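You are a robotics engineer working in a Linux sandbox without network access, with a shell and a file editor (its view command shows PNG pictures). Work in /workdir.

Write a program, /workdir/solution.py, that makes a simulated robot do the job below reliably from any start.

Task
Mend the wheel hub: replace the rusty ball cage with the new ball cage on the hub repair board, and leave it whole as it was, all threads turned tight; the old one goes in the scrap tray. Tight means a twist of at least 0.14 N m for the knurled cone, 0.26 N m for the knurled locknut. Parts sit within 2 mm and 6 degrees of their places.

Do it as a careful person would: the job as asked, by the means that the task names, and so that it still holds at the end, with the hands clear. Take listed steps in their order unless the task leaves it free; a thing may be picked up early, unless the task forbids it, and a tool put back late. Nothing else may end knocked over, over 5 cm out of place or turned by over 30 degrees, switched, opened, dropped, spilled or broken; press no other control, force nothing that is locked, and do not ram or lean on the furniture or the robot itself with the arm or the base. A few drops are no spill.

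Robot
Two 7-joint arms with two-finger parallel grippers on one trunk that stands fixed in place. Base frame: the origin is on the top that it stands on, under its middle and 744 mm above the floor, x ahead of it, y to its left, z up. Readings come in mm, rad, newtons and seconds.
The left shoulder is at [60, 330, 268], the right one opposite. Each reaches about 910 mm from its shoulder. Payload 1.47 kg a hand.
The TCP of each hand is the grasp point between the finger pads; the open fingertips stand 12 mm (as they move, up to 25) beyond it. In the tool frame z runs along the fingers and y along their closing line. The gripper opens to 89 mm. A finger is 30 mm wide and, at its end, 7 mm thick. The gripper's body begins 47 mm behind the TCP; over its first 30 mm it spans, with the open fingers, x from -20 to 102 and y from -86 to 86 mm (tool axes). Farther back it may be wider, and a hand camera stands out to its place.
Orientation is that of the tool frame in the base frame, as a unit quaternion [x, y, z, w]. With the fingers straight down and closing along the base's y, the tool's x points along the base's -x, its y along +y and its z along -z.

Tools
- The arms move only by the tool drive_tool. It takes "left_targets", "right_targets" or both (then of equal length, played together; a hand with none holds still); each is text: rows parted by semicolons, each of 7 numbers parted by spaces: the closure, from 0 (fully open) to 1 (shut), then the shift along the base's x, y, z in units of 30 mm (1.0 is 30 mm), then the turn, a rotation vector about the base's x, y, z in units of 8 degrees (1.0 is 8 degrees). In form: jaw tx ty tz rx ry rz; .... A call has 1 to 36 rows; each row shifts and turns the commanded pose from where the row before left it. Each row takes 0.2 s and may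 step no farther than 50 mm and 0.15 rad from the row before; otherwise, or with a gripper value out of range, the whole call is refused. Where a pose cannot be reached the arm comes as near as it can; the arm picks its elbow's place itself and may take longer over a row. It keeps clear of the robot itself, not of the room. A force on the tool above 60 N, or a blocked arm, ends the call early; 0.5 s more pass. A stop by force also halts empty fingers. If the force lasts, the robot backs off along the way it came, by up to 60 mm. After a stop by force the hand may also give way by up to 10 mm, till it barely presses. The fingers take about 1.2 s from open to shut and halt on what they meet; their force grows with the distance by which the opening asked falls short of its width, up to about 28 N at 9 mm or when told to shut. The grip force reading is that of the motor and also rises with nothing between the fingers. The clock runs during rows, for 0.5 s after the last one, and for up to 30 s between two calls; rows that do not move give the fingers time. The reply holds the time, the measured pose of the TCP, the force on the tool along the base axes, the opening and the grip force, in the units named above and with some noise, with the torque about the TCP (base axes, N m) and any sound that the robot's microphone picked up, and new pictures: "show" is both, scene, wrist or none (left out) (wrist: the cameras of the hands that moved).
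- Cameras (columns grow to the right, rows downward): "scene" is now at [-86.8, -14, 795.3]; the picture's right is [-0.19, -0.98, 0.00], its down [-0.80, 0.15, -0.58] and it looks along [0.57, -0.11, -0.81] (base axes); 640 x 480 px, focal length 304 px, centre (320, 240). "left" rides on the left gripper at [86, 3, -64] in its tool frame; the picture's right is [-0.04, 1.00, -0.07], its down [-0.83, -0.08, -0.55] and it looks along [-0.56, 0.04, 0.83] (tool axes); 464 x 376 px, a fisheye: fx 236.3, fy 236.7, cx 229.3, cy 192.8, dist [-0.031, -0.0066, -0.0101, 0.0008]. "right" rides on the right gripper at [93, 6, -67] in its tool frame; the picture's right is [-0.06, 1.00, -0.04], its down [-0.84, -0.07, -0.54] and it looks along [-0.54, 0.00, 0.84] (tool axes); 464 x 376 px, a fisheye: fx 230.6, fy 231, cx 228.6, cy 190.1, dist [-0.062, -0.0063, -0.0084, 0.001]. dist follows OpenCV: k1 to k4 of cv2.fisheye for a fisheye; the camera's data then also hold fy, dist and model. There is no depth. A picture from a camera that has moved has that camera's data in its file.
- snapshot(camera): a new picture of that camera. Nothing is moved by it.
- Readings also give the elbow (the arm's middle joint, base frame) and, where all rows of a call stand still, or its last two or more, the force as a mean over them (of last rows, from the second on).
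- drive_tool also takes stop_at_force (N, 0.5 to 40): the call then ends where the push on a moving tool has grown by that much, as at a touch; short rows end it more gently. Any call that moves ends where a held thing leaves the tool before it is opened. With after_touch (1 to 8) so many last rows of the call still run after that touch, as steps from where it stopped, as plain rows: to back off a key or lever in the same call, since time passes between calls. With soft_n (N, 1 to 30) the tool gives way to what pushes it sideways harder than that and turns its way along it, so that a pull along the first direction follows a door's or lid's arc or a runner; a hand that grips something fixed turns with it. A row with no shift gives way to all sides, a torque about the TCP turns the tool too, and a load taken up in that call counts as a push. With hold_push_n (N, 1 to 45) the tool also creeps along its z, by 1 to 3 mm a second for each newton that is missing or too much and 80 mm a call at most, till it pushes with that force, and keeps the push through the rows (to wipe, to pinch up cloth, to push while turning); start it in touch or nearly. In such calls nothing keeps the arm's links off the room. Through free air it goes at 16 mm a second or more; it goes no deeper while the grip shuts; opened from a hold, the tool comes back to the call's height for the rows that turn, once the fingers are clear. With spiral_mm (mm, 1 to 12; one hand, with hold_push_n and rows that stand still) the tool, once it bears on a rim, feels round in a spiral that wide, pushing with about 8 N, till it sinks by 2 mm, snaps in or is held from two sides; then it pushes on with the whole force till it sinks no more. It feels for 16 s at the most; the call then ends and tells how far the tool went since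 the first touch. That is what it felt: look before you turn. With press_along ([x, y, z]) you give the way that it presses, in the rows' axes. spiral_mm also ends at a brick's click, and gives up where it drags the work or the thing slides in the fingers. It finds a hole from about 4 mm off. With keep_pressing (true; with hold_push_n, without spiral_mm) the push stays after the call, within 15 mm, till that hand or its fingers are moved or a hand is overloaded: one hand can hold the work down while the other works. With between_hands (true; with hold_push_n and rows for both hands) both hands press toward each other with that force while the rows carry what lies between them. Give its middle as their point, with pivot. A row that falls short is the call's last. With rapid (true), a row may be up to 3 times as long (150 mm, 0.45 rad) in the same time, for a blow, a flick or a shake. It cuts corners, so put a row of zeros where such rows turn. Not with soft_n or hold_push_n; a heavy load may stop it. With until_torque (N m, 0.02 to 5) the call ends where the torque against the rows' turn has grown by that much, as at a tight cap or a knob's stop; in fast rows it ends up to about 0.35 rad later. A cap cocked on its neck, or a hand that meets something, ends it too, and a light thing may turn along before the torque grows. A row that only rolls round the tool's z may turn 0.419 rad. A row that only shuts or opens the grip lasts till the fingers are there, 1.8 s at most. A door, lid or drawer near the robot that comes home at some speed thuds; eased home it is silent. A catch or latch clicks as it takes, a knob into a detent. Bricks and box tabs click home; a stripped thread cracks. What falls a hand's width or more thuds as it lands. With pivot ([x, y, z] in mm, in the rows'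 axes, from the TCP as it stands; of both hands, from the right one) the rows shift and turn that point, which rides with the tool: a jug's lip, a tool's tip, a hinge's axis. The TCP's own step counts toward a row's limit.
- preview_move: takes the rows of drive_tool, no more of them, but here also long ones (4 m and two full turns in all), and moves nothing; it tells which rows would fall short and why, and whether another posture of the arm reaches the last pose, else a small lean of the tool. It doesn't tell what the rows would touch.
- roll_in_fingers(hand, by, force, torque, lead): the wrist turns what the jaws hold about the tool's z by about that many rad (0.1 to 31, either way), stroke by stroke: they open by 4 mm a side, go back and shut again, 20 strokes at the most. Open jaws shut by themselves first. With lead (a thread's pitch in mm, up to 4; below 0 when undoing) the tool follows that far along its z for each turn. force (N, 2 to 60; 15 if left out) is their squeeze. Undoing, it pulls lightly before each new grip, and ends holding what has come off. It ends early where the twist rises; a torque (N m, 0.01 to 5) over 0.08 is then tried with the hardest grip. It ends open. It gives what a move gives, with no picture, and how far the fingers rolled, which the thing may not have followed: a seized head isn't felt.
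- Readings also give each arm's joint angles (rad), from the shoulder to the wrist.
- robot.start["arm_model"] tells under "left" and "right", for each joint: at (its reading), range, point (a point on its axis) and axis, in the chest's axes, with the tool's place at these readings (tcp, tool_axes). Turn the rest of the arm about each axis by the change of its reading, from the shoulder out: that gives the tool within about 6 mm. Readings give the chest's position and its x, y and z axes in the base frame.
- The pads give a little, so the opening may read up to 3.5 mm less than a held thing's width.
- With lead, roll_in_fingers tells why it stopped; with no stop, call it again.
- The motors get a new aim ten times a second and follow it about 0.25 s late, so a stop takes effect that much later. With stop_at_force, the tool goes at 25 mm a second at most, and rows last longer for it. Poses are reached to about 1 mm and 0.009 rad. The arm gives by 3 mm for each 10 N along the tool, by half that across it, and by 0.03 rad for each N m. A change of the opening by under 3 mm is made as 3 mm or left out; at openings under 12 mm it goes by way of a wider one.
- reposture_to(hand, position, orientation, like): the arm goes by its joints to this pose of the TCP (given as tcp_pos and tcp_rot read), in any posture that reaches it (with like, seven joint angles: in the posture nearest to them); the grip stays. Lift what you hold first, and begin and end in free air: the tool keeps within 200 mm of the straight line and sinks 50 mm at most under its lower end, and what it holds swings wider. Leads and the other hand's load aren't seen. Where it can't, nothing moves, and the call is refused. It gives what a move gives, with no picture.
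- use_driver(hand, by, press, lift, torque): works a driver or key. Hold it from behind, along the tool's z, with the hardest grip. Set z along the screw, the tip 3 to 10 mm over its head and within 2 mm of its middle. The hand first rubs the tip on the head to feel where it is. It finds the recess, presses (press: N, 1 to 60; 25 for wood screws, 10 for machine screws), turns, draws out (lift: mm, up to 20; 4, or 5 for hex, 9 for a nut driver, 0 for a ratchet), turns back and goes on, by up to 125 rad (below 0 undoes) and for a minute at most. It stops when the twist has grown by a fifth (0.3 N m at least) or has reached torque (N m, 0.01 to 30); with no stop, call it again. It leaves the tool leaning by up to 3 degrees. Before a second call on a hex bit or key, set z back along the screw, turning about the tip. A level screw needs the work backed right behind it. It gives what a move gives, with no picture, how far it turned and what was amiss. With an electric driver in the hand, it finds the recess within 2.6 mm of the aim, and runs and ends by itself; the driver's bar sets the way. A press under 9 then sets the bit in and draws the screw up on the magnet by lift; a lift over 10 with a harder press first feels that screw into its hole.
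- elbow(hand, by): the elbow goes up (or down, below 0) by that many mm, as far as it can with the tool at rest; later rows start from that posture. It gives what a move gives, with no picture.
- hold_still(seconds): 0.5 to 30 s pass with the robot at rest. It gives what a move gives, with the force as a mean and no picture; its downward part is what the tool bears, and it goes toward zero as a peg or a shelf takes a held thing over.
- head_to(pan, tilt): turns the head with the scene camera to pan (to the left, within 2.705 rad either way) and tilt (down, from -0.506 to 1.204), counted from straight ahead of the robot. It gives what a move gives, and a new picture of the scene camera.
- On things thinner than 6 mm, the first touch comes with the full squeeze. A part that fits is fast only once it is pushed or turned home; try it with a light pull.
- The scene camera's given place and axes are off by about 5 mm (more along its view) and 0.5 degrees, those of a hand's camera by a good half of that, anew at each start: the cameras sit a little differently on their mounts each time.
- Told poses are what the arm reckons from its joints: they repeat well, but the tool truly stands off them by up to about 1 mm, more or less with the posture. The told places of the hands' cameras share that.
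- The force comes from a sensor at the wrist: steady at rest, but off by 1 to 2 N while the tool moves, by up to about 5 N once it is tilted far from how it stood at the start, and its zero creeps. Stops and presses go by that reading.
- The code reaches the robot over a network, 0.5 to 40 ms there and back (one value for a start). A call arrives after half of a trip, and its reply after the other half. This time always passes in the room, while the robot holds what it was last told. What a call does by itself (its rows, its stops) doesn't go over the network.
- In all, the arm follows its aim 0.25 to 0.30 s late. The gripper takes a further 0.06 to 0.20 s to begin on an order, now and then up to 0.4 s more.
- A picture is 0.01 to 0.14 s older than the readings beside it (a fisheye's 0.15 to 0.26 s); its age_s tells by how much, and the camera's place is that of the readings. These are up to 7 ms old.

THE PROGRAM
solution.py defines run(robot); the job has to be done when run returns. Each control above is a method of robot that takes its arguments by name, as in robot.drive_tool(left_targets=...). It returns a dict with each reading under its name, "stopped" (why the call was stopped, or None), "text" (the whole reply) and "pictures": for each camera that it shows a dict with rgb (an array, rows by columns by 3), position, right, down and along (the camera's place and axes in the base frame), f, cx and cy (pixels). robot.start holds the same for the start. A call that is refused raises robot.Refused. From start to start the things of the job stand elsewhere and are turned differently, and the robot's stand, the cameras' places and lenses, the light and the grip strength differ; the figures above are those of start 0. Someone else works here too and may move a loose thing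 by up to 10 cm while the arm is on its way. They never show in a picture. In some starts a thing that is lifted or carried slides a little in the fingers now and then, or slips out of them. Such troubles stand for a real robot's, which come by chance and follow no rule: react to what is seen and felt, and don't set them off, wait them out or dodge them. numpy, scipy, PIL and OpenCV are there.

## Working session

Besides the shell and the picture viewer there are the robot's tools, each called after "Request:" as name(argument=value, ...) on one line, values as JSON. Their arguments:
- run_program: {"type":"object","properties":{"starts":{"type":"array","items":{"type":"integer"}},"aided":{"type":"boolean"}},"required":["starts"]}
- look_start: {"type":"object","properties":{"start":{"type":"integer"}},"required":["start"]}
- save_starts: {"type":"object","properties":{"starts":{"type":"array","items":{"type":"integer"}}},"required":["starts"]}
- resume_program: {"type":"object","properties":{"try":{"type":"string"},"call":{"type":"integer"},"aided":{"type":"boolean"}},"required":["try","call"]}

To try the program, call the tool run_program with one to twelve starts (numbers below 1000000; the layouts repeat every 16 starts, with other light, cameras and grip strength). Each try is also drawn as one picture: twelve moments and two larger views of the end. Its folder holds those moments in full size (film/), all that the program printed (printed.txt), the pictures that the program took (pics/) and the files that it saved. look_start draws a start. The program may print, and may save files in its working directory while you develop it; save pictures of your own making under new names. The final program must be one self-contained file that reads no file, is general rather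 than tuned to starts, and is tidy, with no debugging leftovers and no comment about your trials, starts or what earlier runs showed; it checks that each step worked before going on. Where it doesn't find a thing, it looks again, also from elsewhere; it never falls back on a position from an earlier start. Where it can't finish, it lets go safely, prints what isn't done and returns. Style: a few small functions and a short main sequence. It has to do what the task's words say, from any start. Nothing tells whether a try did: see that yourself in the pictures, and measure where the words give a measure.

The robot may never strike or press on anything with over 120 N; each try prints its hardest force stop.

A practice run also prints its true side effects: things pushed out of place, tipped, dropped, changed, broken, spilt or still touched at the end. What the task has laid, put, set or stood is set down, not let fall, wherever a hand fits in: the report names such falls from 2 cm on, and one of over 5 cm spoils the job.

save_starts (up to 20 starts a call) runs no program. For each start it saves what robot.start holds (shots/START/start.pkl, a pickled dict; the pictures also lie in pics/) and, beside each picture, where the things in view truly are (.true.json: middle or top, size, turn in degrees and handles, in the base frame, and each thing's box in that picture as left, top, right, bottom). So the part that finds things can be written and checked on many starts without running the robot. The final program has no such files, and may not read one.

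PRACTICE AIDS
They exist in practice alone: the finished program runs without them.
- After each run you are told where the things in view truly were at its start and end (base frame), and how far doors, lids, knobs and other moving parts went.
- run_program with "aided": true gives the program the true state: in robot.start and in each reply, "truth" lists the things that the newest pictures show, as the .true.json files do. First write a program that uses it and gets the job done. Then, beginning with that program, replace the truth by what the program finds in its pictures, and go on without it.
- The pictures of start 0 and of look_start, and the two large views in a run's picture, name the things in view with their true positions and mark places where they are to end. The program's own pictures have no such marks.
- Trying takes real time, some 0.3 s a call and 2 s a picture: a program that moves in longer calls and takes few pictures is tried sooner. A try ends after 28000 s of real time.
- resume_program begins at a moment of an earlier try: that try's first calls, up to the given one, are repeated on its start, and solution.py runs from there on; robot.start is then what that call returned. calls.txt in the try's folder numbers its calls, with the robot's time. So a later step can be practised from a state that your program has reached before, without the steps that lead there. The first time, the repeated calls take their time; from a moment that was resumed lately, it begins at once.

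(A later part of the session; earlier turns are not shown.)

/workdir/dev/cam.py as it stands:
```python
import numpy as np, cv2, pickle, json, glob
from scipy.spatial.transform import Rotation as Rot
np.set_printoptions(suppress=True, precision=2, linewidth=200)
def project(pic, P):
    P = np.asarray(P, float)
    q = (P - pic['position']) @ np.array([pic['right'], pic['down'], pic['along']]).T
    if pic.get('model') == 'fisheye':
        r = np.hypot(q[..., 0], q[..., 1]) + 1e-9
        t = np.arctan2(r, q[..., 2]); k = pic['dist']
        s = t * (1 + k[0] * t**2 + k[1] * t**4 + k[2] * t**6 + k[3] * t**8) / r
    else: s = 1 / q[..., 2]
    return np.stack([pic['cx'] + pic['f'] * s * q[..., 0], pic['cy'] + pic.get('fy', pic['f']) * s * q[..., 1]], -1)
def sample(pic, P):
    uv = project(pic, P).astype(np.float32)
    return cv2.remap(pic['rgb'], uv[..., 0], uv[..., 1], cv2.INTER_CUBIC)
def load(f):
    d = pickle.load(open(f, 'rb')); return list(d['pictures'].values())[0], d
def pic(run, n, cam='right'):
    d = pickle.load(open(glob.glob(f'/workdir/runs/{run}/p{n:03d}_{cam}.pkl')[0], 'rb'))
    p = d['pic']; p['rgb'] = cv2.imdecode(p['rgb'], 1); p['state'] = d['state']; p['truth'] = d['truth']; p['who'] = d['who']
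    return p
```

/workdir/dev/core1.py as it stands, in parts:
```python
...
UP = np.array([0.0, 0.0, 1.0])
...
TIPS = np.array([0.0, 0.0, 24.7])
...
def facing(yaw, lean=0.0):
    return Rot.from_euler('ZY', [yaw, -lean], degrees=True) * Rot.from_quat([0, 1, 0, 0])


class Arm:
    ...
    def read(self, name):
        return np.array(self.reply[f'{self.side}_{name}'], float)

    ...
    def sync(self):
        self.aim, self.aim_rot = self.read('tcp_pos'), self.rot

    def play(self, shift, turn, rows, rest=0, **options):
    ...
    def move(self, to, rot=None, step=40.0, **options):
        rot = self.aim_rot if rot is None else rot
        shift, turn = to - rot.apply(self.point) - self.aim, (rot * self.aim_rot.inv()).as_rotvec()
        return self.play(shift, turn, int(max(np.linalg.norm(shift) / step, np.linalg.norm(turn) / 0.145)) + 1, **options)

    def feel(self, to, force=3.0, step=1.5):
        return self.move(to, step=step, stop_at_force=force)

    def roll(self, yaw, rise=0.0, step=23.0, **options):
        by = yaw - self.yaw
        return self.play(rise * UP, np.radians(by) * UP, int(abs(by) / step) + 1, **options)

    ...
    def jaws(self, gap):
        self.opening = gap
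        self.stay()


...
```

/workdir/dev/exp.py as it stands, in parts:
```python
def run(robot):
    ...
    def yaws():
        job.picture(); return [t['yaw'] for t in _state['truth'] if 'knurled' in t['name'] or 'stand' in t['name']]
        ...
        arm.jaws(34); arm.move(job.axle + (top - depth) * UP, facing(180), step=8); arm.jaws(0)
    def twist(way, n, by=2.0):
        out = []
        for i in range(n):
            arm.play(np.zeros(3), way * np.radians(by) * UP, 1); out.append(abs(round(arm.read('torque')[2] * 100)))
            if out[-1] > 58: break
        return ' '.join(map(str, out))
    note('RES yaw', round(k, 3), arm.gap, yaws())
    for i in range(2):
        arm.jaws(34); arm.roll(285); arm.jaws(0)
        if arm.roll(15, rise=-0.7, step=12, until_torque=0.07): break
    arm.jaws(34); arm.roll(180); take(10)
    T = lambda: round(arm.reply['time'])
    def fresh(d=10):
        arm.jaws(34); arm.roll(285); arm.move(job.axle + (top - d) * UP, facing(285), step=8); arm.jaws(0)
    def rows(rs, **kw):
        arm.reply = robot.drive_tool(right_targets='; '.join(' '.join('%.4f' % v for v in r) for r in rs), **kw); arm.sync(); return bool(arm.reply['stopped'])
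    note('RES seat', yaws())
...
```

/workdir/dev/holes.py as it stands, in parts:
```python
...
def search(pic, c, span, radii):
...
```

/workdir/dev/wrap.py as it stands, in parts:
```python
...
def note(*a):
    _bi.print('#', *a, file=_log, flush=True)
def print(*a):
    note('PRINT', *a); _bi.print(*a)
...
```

Request:
run_program(starts=[1,6,34], aided=true)

```text
start 1: the program ran to its end; ended at 280 s after 151 calls; force stops 0; side effects: overhaul axle is still touched; overhaul locknut is still touched; picture: runs/014_start1/film.png
truly, at the start (base frame, mm): ball cage middle [508.0, -258.0, 22.0], turned 173.0 degrees; hub shell middle [320.0, -238.0, 86.0], turned -13.0 degrees; ball cage middle [320.0, -238.0, 119.0], turned -13.0 degrees; knurled cone middle [320.0, -238.0, 124.0], turned -13.0 degrees; knurled locknut middle [320.0, -238.0, 142.0], turned -13.0 degrees; overhaul scrap top [495.0, -128.0, 12.0], turned -177.0 degrees; wheel hub leaflet middle [319.0, 87.0, 126.0], turned 4.0 degrees; scrap tray middle [495.0, -128.0, 22.0], turned -177.0 degrees; axle stand middle [320.0, -238.0, 80.0], turned -13.0 degrees; hub repair board middle [369.0, -217.0, 20.0], turned 1.0 degrees
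truly, at the end (base frame, mm): ball cage middle [508.0, -259.0, 22.0], turned 173.0 degrees; hub shell middle [321.0, -239.0, 86.0], turned -14.0 degrees; ball cage middle [321.0, -239.0, 119.0], turned -15.0 degrees; axle spacer middle [321.0, -239.0, 134.0], turned -15.0 degrees; knurled cone middle [321.0, -239.0, 124.0], turned -15.0 degrees; knurled locknut middle [321.0, -239.0, 142.0], turned -38.0 degrees; axle stand middle [321.0, -239.0, 80.0], turned -14.0 degrees; hub repair board middle [370.0, -218.0, 20.0], turned 1.0 degrees; scrap tray middle [495.0, -129.0, 22.0], turned -177.0 degrees; wheel hub leaflet middle [319.0, 87.0, 126.0], turned 4.0 degrees

start 6: the program ran to its end; ended at 311 s after 163 calls; force stops 0; side effects: overhaul axle is still touched; overhaul locknut is still touched; picture: runs/014_start6/film.png
truly, at the start (base frame, mm): hub shell middle [324.0, -206.0, 86.0], turned 16.0 degrees; ball cage middle [525.0, -240.0, 19.0], turned -4.0 degrees; knurled cone middle [324.0, -206.0, 125.0], turned 16.0 degrees; knurled locknut middle [324.0, -206.0, 145.0], turned 164.0 degrees; rusty ball cage middle [324.0, -206.0, 120.0], turned 16.0 degrees; overhaul scrap top [508.0, -118.0, 10.0], turned -180.0 degrees; wheel hub leaflet middle [403.0, 144.0, 117.0], turned 1.0 degrees; scrap tray middle [508.0, -118.0, 21.0], turned -180.0 degrees; axle stand middle [324.0, -206.0, 79.0], turned 16.0 degrees; hub repair board middle [389.0, -200.0, 17.0], turned 1.0 degrees
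truly, at the end (base frame, mm): hub shell middle [324.0, -206.0, 86.0], turned 16.0 degrees; ball cage middle [525.0, -240.0, 19.0], turned -4.0 degrees; axle spacer middle [324.0, -206.0, 136.0], turned 15.0 degrees; knurled cone middle [324.0, -206.0, 125.0], turned 16.0 degrees; knurled locknut middle [324.0, -206.0, 144.0], turned -7.0 degrees; rusty ball cage middle [324.0, -206.0, 120.0], turned 16.0 degrees; overhaul scrap top [508.0, -118.0, 10.0], turned -180.0 degrees; axle stand middle [324.0, -206.0, 79.0], turned 16.0 degrees; hub repair board middle [389.0, -200.0, 17.0], turned 1.0 degrees; scrap tray middle [508.0, -118.0, 21.0], turned -180.0 degrees; wheel hub leaflet middle [403.0, 144.0, 117.0], turned 1.0 degrees

start 34: the program ran to its end; ended at 286 s after 166 calls; force stops 0; side effects: overhaul axle is still touched; overhaul locknut is still touched; picture: runs/014_start34/film.png
truly, at the start (base frame, mm): ball cage middle [539.0, -265.0, 26.0], turned -11.0 degrees; hub shell middle [350.0, -249.0, 90.0], turned 15.0 degrees; ball cage middle [350.0, -249.0, 122.0], turned 15.0 degrees; knurled cone middle [350.0, -249.0, 127.0], turned -162.0 degrees; knurled locknut middle [350.0, -249.0, 145.0], turned 15.0 degrees; overhaul scrap top [562.0, -347.0, 16.0], turned 166.0 degrees; wheel hub leaflet middle [287.0, 103.0, 127.0], turned -15.0 degrees; scrap tray middle [562.0, -347.0, 25.0], turned 166.0 degrees; axle stand middle [350.0, -249.0, 83.0], turned 15.0 degrees; hub repair board middle [395.0, -218.0, 24.0], turned 0.0 degrees
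truly, at the end (base frame, mm): ball cage middle [539.0, -265.0, 26.0], turned -11.0 degrees; hub shell middle [350.0, -251.0, 90.0], turned 14.0 degrees; ball cage middle [350.0, -251.0, 122.0], turned 14.0 degrees; axle spacer middle [350.0, -251.0, 138.0], turned 12.0 degrees; knurled cone middle [350.0, -251.0, 127.0], turned -165.0 degrees; knurled locknut middle [350.0, -251.0, 145.0], turned 13.0 degrees; overhaul scrap top [562.0, -347.0, 16.0], turned 166.0 degrees; axle stand middle [350.0, -251.0, 83.0], turned 14.0 degrees; hub repair board middle [395.0, -219.0, 24.0], turned 0.0 degrees; scrap tray middle [562.0, -347.0, 25.0], turned 166.0 degrees; wheel hub leaflet middle [287.0, 103.0, 127.0], turned -15.0 degrees
```

```bash
cd /workdir; for s in 1 6 34; do echo -n "S$s "; grep -h "RES\|REFUSED" runs/014_start$s/log.txt | sed 's/# RES //; s/\.0\([], ]\)/\1/g; s/, / /g' | cut -c1-250; done
```

```text
S1 yaw 0.934 22.4 [-13 -13 -13]
seat [-13 -15 -13]
slow [-13 -20 -13]
fast 0.24 True 253 [-13 -20 -13]
fast 0.28 False 15 [-13 -24 -13]
# REFUSED rows drive_tool row 1 steps farther than a row can; nothing moved
rapid 0.26 False 29 [-14 -25 -13]
impact [-14 -25 -13]
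jerks [-14 -26 -13]
push 0.01/44 0.10/43 0.12/45 0.00/3 0.02/13 0.06/28 16.8 -0.3
 [-14 -26 -13]
bevel 0.05/4/8.8 0.04/4/8.8 0.02/7/8.8 0.01/8/8.8 -0.02/9/8.8 0.02/11/8.8 0.07/11/8.8 0.06/13/8.8 0.03/16/8.8 0.01/17/8.8 -0.02/18/8.8 0.02/19/8.8 0.09/21/8.8 0.05/24/8.8 [-14 -26 -13]
long 190 [-14 -31 -14]
long 236 [-14 -35 -14]
long 279 [-15 -38 -14]
S6 yaw 0.967 23.2 [16 164 16]
seat [16 30 16]
slow [16 19 16]
fast 0.24 True 269 [16 29 16]
fast 0.28 False 15 [16 16 16]
# REFUSED rows drive_tool row 1 steps farther than a row can; nothing moved
rapid 0.26 True 111 [16 15 16]
# REFUSED rows drive_tool row 1 steps farther than a row can; nothing moved
rapid 0.34 False 29 [16 15 16]
impact [16 15 16]
jerks [16 14 16]
push 0.13/26 0.01/2 0.17/15 0.34/29 0.11/20 0.03/11 72.8 -0.1
 [16 14 16]
bevel 0.05/3/9.3 -0.01/5/9.3 0.01/7/9.3 0.02/7/8.7 0.04/9/8.7 0.05/10/9.3 0.04/11/9.3 0.02/13/9.3 0.01/14/9.3 0.05/17/8.7 0.10/17/9.3 0.07/19/9.3 0.05/22/9.3 0.04/21/9.3 [16 14 16]
long 221 [16 1 16]
long 266 [16 -3 16]
long 310 [16 -7 16]
S34 yaw 0.934 22.4 [-162 16 16]
seat [-162 16 16]
slow [-162 16 16]
fast 0.24 True 268 [-162 16 16]
fast 0.28 True 248 [-162 16 15]
fast 0.34 False 15 [-162 15 15]
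# REFUSED rows drive_tool row 1 steps farther than a row can; nothing moved
rapid 0.26 True 266 [-162 16 15]
# REFUSED rows drive_tool row 1 steps farther than a row can; nothing moved
rapid 0.34 False 29 [-162 15 15]
impact [-162 16 15]
jerks [-163 15 15]
push 0.12/44 0.21/44 0.24/44 0.01/1 0.01/11 0.16/26 16 0.0
 [-163 15 15]
bevel 0.05/4/8.8 0.03/3/8.8 0.02/6/8.8 0.00/8/8.8 0.03/8/8.8 0.08/10/8.8 0.05/10/8.8 0.03/12/8.8 0.01/13/8.8 0.02/15/8.8 0.09/17/8.8 0.07/17/8.8 0.05/19/8.8 0.05/22/8.8 [-163 15 15]
long 199 [-164 14 14]
long 242 [-165 13 14]
long 286 [-165 13 14]
```

```bash
cd /workdir && python3 - <<'E'
s=open('dev/exp.py').read()
s=s[:s.index("    for i in range(2):\n        arm.jaws(34); arm.roll(285)")]
s+='''    note('RES grip', twist(1, 12, 2.5), yaws())
    def trial(name, tilt, lean, push):
        arm.point = TIPS
        arm.jaws(34); arm.move(job.axle + (job.top + 5) * UP, facing(150), step=8); arm.jaws(13)
        arm.feel(job.axle + (top - 4) * UP); face = arm.at[2]
        arm.move(job.axle + (job.top + 5) * UP, facing(150), step=8); arm.jaws(24 if tilt else 13)
        pose = lambda yaw: facing(yaw, lean) * Rot.from_euler('x', tilt, degrees=True)
        if tilt: arm.point = TIPS + [0, -3.6 * k + 2.7 * np.sin(np.radians(tilt)), -7 * np.sin(np.radians(tilt))]
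        arm.move(job.axle + (job.top + 5) * UP, pose(150), step=8)
        arm.move(job.axle + (face + 0.5) * UP, pose(150), step=3, stop_at_force=4)
        arm.jaws(0); g = arm.gap; f0 = arm.force
        arm.play(-11 * UP, np.zeros(3), 5)
        for i in range(2): arm.play(-0.3 * (push - arm.force[2]) * UP, np.zeros(3), 2)
        out = []
        def turn(by, n): arm.play(np.zeros(3), np.radians(by) * UP, n, pivot=list(arm.rot.apply(arm.point))); out.append('%.2f' % arm.read('torque')[2])
        for i in range(8): turn(4, 1)
        note('RES', name, g, f0, *out, arm.force, arm.gap, yaws()); out.clear()
        for i in range(3): turn(32, 4)
        note('RES  ', *out, arm.force, arm.gap, yaws(), arm.at - job.axle)
        arm.play(15 * UP, np.zeros(3), 5); arm.jaws(26); arm.sync()
        arm.move(arm.at + 10 * UP, step=5)
    trial('flat', 0, 0, 52)
    trial('lean', 0, 4, 52)
    trial('tilt', 14, 0, 52)
    trial('both', 14, 4, 52)
'''
open('dev/exp.py','w').write(s)
E
cat dev/core1.py dev/exp.py dev/wrap.py > solution.py
```

```text
(no output)
```

Request:
run_program(starts=[2,34,50], aided=true)

```text
start 2: the program ran to its end; ended at 185 s after 158 calls; force stops 1, the hardest at 60 N; side effects: overhaul axle is still touched; picture: runs/015_start2/film.png
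truly, at the start (base frame, mm): ball cage middle [539.0, -265.0, 26.0], turned -11.0 degrees; hub shell middle [350.0, -249.0, 90.0], turned 15.0 degrees; ball cage middle [350.0, -249.0, 122.0], turned 15.0 degrees; axle spacer middle [350.0, -249.0, 138.0], turned 15.0 degrees; knurled cone middle [350.0, -249.0, 127.0], turned -162.0 degrees; knurled locknut middle [350.0, -249.0, 145.0], turned 15.0 degrees; overhaul scrap top [562.0, -347.0, 16.0], turned 166.0 degrees; wheel hub leaflet middle [287.0, 103.0, 127.0], turned -15.0 degrees; scrap tray middle [562.0, -347.0, 25.0], turned 166.0 degrees; axle stand middle [350.0, -249.0, 83.0], turned 15.0 degrees; hub repair board middle [395.0, -218.0, 24.0], turned 0.0 degrees
truly, at the end (base frame, mm): ball cage middle [541.0, -265.0, 26.0], turned -11.0 degrees; hub shell middle [354.0, -250.0, 90.0], turned 16.0 degrees; ball cage middle [354.0, -250.0, 122.0], turned 16.0 degrees; axle spacer middle [354.0, -251.0, 138.0], turned 15.0 degrees; knurled cone middle [354.0, -251.0, 127.0], turned -162.0 degrees; knurled locknut middle [354.0, -251.0, 145.0], turned 16.0 degrees; overhaul scrap top [564.0, -347.0, 16.0], turned 166.0 degrees; axle stand middle [354.0, -251.0, 83.0], turned 16.0 degrees; hub repair board middle [397.0, -219.0, 24.0], turned 0.0 degrees; scrap tray middle [564.0, -347.0, 25.0], turned 166.0 degrees; wheel hub leaflet middle [287.0, 103.0, 127.0], turned -15.0 degrees

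start 34: the program ran to its end; ended at 182 s after 158 calls; force stops 0; side effects: overhaul axle is still touched; picture: runs/015_start34/film.png
truly, at the start (base frame, mm): ball cage middle [539.0, -265.0, 26.0], turned -11.0 degrees; hub shell middle [350.0, -249.0, 90.0], turned 15.0 degrees; ball cage middle [350.0, -249.0, 122.0], turned 15.0 degrees; knurled cone middle [350.0, -249.0, 127.0], turned -162.0 degrees; knurled locknut middle [350.0, -249.0, 145.0], turned 15.0 degrees; overhaul scrap top [562.0, -347.0, 16.0], turned 166.0 degrees; wheel hub leaflet middle [287.0, 103.0, 127.0], turned -15.0 degrees; scrap tray middle [562.0, -347.0, 25.0], turned 166.0 degrees; axle stand middle [350.0, -249.0, 83.0], turned 15.0 degrees; hub repair board middle [395.0, -218.0, 24.0], turned 0.0 degrees
truly, at the end (base frame, mm): ball cage middle [541.0, -265.0, 26.0], turned -11.0 degrees; hub shell middle [354.0, -250.0, 90.0], turned 16.0 degrees; ball cage middle [354.0, -250.0, 122.0], turned 16.0 degrees; axle spacer middle [354.0, -250.0, 138.0], turned 16.0 degrees; knurled cone middle [354.0, -250.0, 127.0], turned -161.0 degrees; knurled locknut middle [354.0, -250.0, 145.0], turned 17.0 degrees; overhaul scrap top [564.0, -347.0, 16.0], turned 166.0 degrees; axle stand middle [354.0, -250.0, 83.0], turned 16.0 degrees; hub repair board middle [397.0, -219.0, 24.0], turned 0.0 degrees; scrap tray middle [564.0, -347.0, 25.0], turned 166.0 degrees; wheel hub leaflet middle [287.0, 103.0, 127.0], turned -15.0 degrees

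start 50: the program ran to its end; ended at 186 s after 158 calls; force stops 0; side effects: overhaul axle is still touched; picture: runs/015_start50/film.png
truly, at the start (base frame, mm): ball cage middle [539.0, -265.0, 26.0], turned -11.0 degrees; hub shell middle [350.0, -249.0, 90.0], turned 15.0 degrees; ball cage middle [350.0, -249.0, 122.0], turned 15.0 degrees; knurled cone middle [350.0, -249.0, 127.0], turned -162.0 degrees; knurled locknut middle [350.0, -249.0, 145.0], turned 15.0 degrees; overhaul scrap top [562.0, -347.0, 16.0], turned 166.0 degrees; wheel hub leaflet middle [287.0, 103.0, 127.0], turned -15.0 degrees; axle stand middle [350.0, -249.0, 83.0], turned 15.0 degrees; hub repair board middle [395.0, -218.0, 24.0], turned 0.0 degrees; scrap tray middle [562.0, -347.0, 25.0], turned 166.0 degrees
truly, at the end (base frame, mm): ball cage middle [541.0, -265.0, 26.0], turned -11.0 degrees; hub shell middle [354.0, -250.0, 90.0], turned 16.0 degrees; ball cage middle [354.0, -250.0, 122.0], turned 16.0 degrees; axle spacer middle [354.0, -250.0, 138.0], turned 16.0 degrees; knurled cone middle [354.0, -250.0, 127.0], turned -161.0 degrees; knurled locknut middle [354.0, -250.0, 145.0], turned 18.0 degrees; overhaul scrap top [564.0, -347.0, 16.0], turned 166.0 degrees; axle stand middle [354.0, -250.0, 83.0], turned 16.0 degrees; hub repair board middle [397.0, -219.0, 24.0], turned 0.0 degrees; scrap tray middle [564.0, -347.0, 25.0], turned 166.0 degrees; wheel hub leaflet middle [287.0, 103.0, 127.0], turned -15.0 degrees
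```

```bash
cd /workdir; for s in 2 34 50; do echo -n "S$s "; grep -h "RES\|REFUSED" runs/015_start$s/log.txt | sed 's/# RES //; s/\.0\([], ]\)/\1/g; s/, / /g; s/  */ /g' | cut -c1-250; done
```

```text
S2 yaw 0.934 22.4 [-162 16 16]
grip 16 14 19 19 15 9 5 10 4 5 10 14 [-161 16 16]
flat 8.8 [-0.5 -0.7 0. ] 0.05 0.08 0.04 0.01 0.02 0.05 0.03 0.02 [-9.7 -6.4 43. ] 8.8 [-161 16 16]
 -0.12 -0.19 -0.21 [-28.4 6.9 49.3] 8.8 [-161 16 16] [ 0.78 5.13 149.8 ]
lean 8.8 [ 0.5 1.9 -0.1] 0.02 0.06 0.02 -0.02 0.02 0.01 0.00 0.02 [-7.3 -6.8 42.1] 8.8 [-161 16 16]
 -0.10 -0.18 -0.20 [-22.1 7.9 45.8] 8.8 [-161 16 16] [ 1.42 5.21 149.64]
tilt 16 [0.5 0.8 0.1] 0.14 0.11 0.11 0.02 0.02 0.01 0.01 0.00 [-6.3 1.5 43.1] 16.4 [-161 16 16]
 -0.24 -0.23 -0.03 [-4. -1.1 5.9] 16 [-162 16 15] [ 2.29 4.22 150.86]
both 16.4 [-1. -1.9 -0.2] 0.13 0.16 0.08 0.06 0.02 0.01 0.02 0.01 [-7. -0.9 42.2] 16.4 [-162 16 16]
 -0.22 -0.26 -0.28 [-20.1 5.1 53.5] 16.4 [-162 16 16] [ 2.53 4.52 149.27]
S34 yaw 0.934 22.4 [-162 16 16]
grip 21 23 25 21 16 22 22 15 14 12 12 21 [-161 16 16]
flat 8.8 [ 0. 0.3 -0.5] 0.00 0.05 0.01 -0.06 -0.01 0.00 0.00 -0.03 [-13.1 -4.9 44.1] 8.8 [-161 16 16]
 -0.09 -0.21 -0.27 [-27.3 13.4 46.8] 8.8 [-161 16 16] [ 0.3 6.24 149.1 ]
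lean 8.8 [ 0.2 1.3 -0.4] 0.01 0.02 0.00 -0.04 -0.06 -0.03 0.00 -0.02 [-9.6 -5.1 40.4] 8.8 [-161 16 16]
 -0.13 -0.22 -0.26 [-24.2 11.5 43.7] 8.8 [-161 17 16] [ 1.31 5.97 149.34]
tilt 16.3 [-0.9 -1. -0.8] 0.08 0.11 0.05 0.04 0.04 0.01 0.03 -0.03 [-10.3 -2.3 39.3] 16.3 [-161 17 16]
 -0.16 -0.20 -0.34 [-18.1 8.2 47.9] 16.3 [-161 17 16] [ 2.27 5.35 148.61]
both 16.3 [ 0.4 1. -0.1] 0.13 0.12 0.07 0.03 0.01 0.05 -0.02 0.00 [-11.1 -1.7 44.7] 16.3 [-161 17 16]
 -0.18 -0.24 -0.33 [-17.6 7.1 49.4] 16.3 [-161 17 16] [ 3.23 4.8 148.6 ]
S50 yaw 0.934 22.2 [-162 16 16]
grip 26 27 31 26 28 23 23 21 18 18 19 25 [-161 16 16]
flat 9 [-0.2 -0.5 0.3] -0.01 0.00 -0.04 -0.06 -0.05 -0.03 0.00 -0.03 [-13.5 -6.7 43.1] 9 [-161 16 16]
 -0.11 -0.23 -0.30 [-26.9 11.2 46.9] 9 [-161 17 16] [ -0.24 6.68 149.2 ]
lean 9 [ 0.9 2.1 -0.1] -0.03 0.00 -0.03 -0.06 -0.05 -0.01 -0.02 -0.01 [-15.3 -6.9 44.4] 9 [-161 17 16]
 -0.14 -0.20 -0.28 [-21.7 11.3 43.4] 9 [-161 17 16] [ 0.97 6.06 149.24]
tilt 16.4 [0.9 1.2 0.3] 0.07 0.05 0.05 -0.01 -0.02 -0.03 0.00 -0.07 [-12.9 -1.1 42.6] 16.4 [-161 17 16]
 -0.26 -0.32 -0.31 [-19.3 9. 50.8] 16.4 [-161 17 16] [ 2.46 5.31 148.54]
both 16.4 [1.4 1.8 0.5] 0.06 0.09 0.07 -0.02 -0.01 0.00 -0.02 -0.02 [-13.1 -1.1 44. ] 16.4 [-161 17 16]
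 -0.18 -0.27 -0.35 [-16. 8.3 48.8] 16.4 [-161 18 16] [ 2.73 5.27 148.45]
```

```bash
cd /workdir && python3 - <<'E'
import sys; sys.path.insert(0,'dev')
from cam import *
import re,pickle
ims=[]
for r in ['009_start3','009_start12','009_start13','009_start8','009_start9']:
    L=open(f'runs/{r}/log.txt').read()
    fl=[l for l in L.split('\n') if l.startswith('# floor')][0].split(); floor,k=float(fl[2]),float(fl[4])
    p0=pic(r,14); st=[t for t in p0['truth'] if t['name']=='axle stand'][0]
    print(r,'floor %.1f top %.1f'%(floor,floor+152*k),st['foot_top_z'],re.findall(r'# STACK (\S+)',L))
    n=int(re.search(r'(\d+) PIC right picture',L).group(1)); n2=int(re.search(r'(\d+) PIC right change_\w+>find',L).group(1))
    col=[]
    for nn,zmin in((n,100),(n2,0)):
        p=pic(r,nn); t=[t for t in p['truth'] if 'cage' in t['name'] and (t['centre'][2]>100 if zmin else t['name']=='ball cage' and t['centre'][2]<40 and t['centre'][0]>480)][0]
        u,v=project(p,t['centre']).astype(int); col.append(cv2.resize(p['rgb'][v-30:v+30,u-30:u+30,::-1],None,fx=4,fy=4,interpolation=cv2.INTER_CUBIC))
    ims.append(np.vstack(col))
cv2.imwrite('/tmp/a.png',np.hstack(ims))
E
```

```text
009_start3 floor 10.9 top 162.5 [11.0, 163.0] ['1.44', '5.21', '5.09', '1.37', '1.19', '1.51', '1.24']
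009_start12 floor 6.5 top 148.5 [7.0, 149.0] ['1.19', '5.17', '5.44', '1.34', '1.14', '1.27', '1.29']
009_start13 floor 9.8 top 156.8 [10.0, 158.0] ['1.37', '1.41', '1.25', '1.45', '1.45', '1.91', '1.27']
009_start8 floor 8.2 top 169.7 [9.0, 170.0] ['1.19', '1.29', '1.49']
009_start9 floor 8.1 top 161.7 [9.0, 163.0] ['1.31', '1.09', '1.08', '3.39', '1.28', '1.69', '1.11']
```

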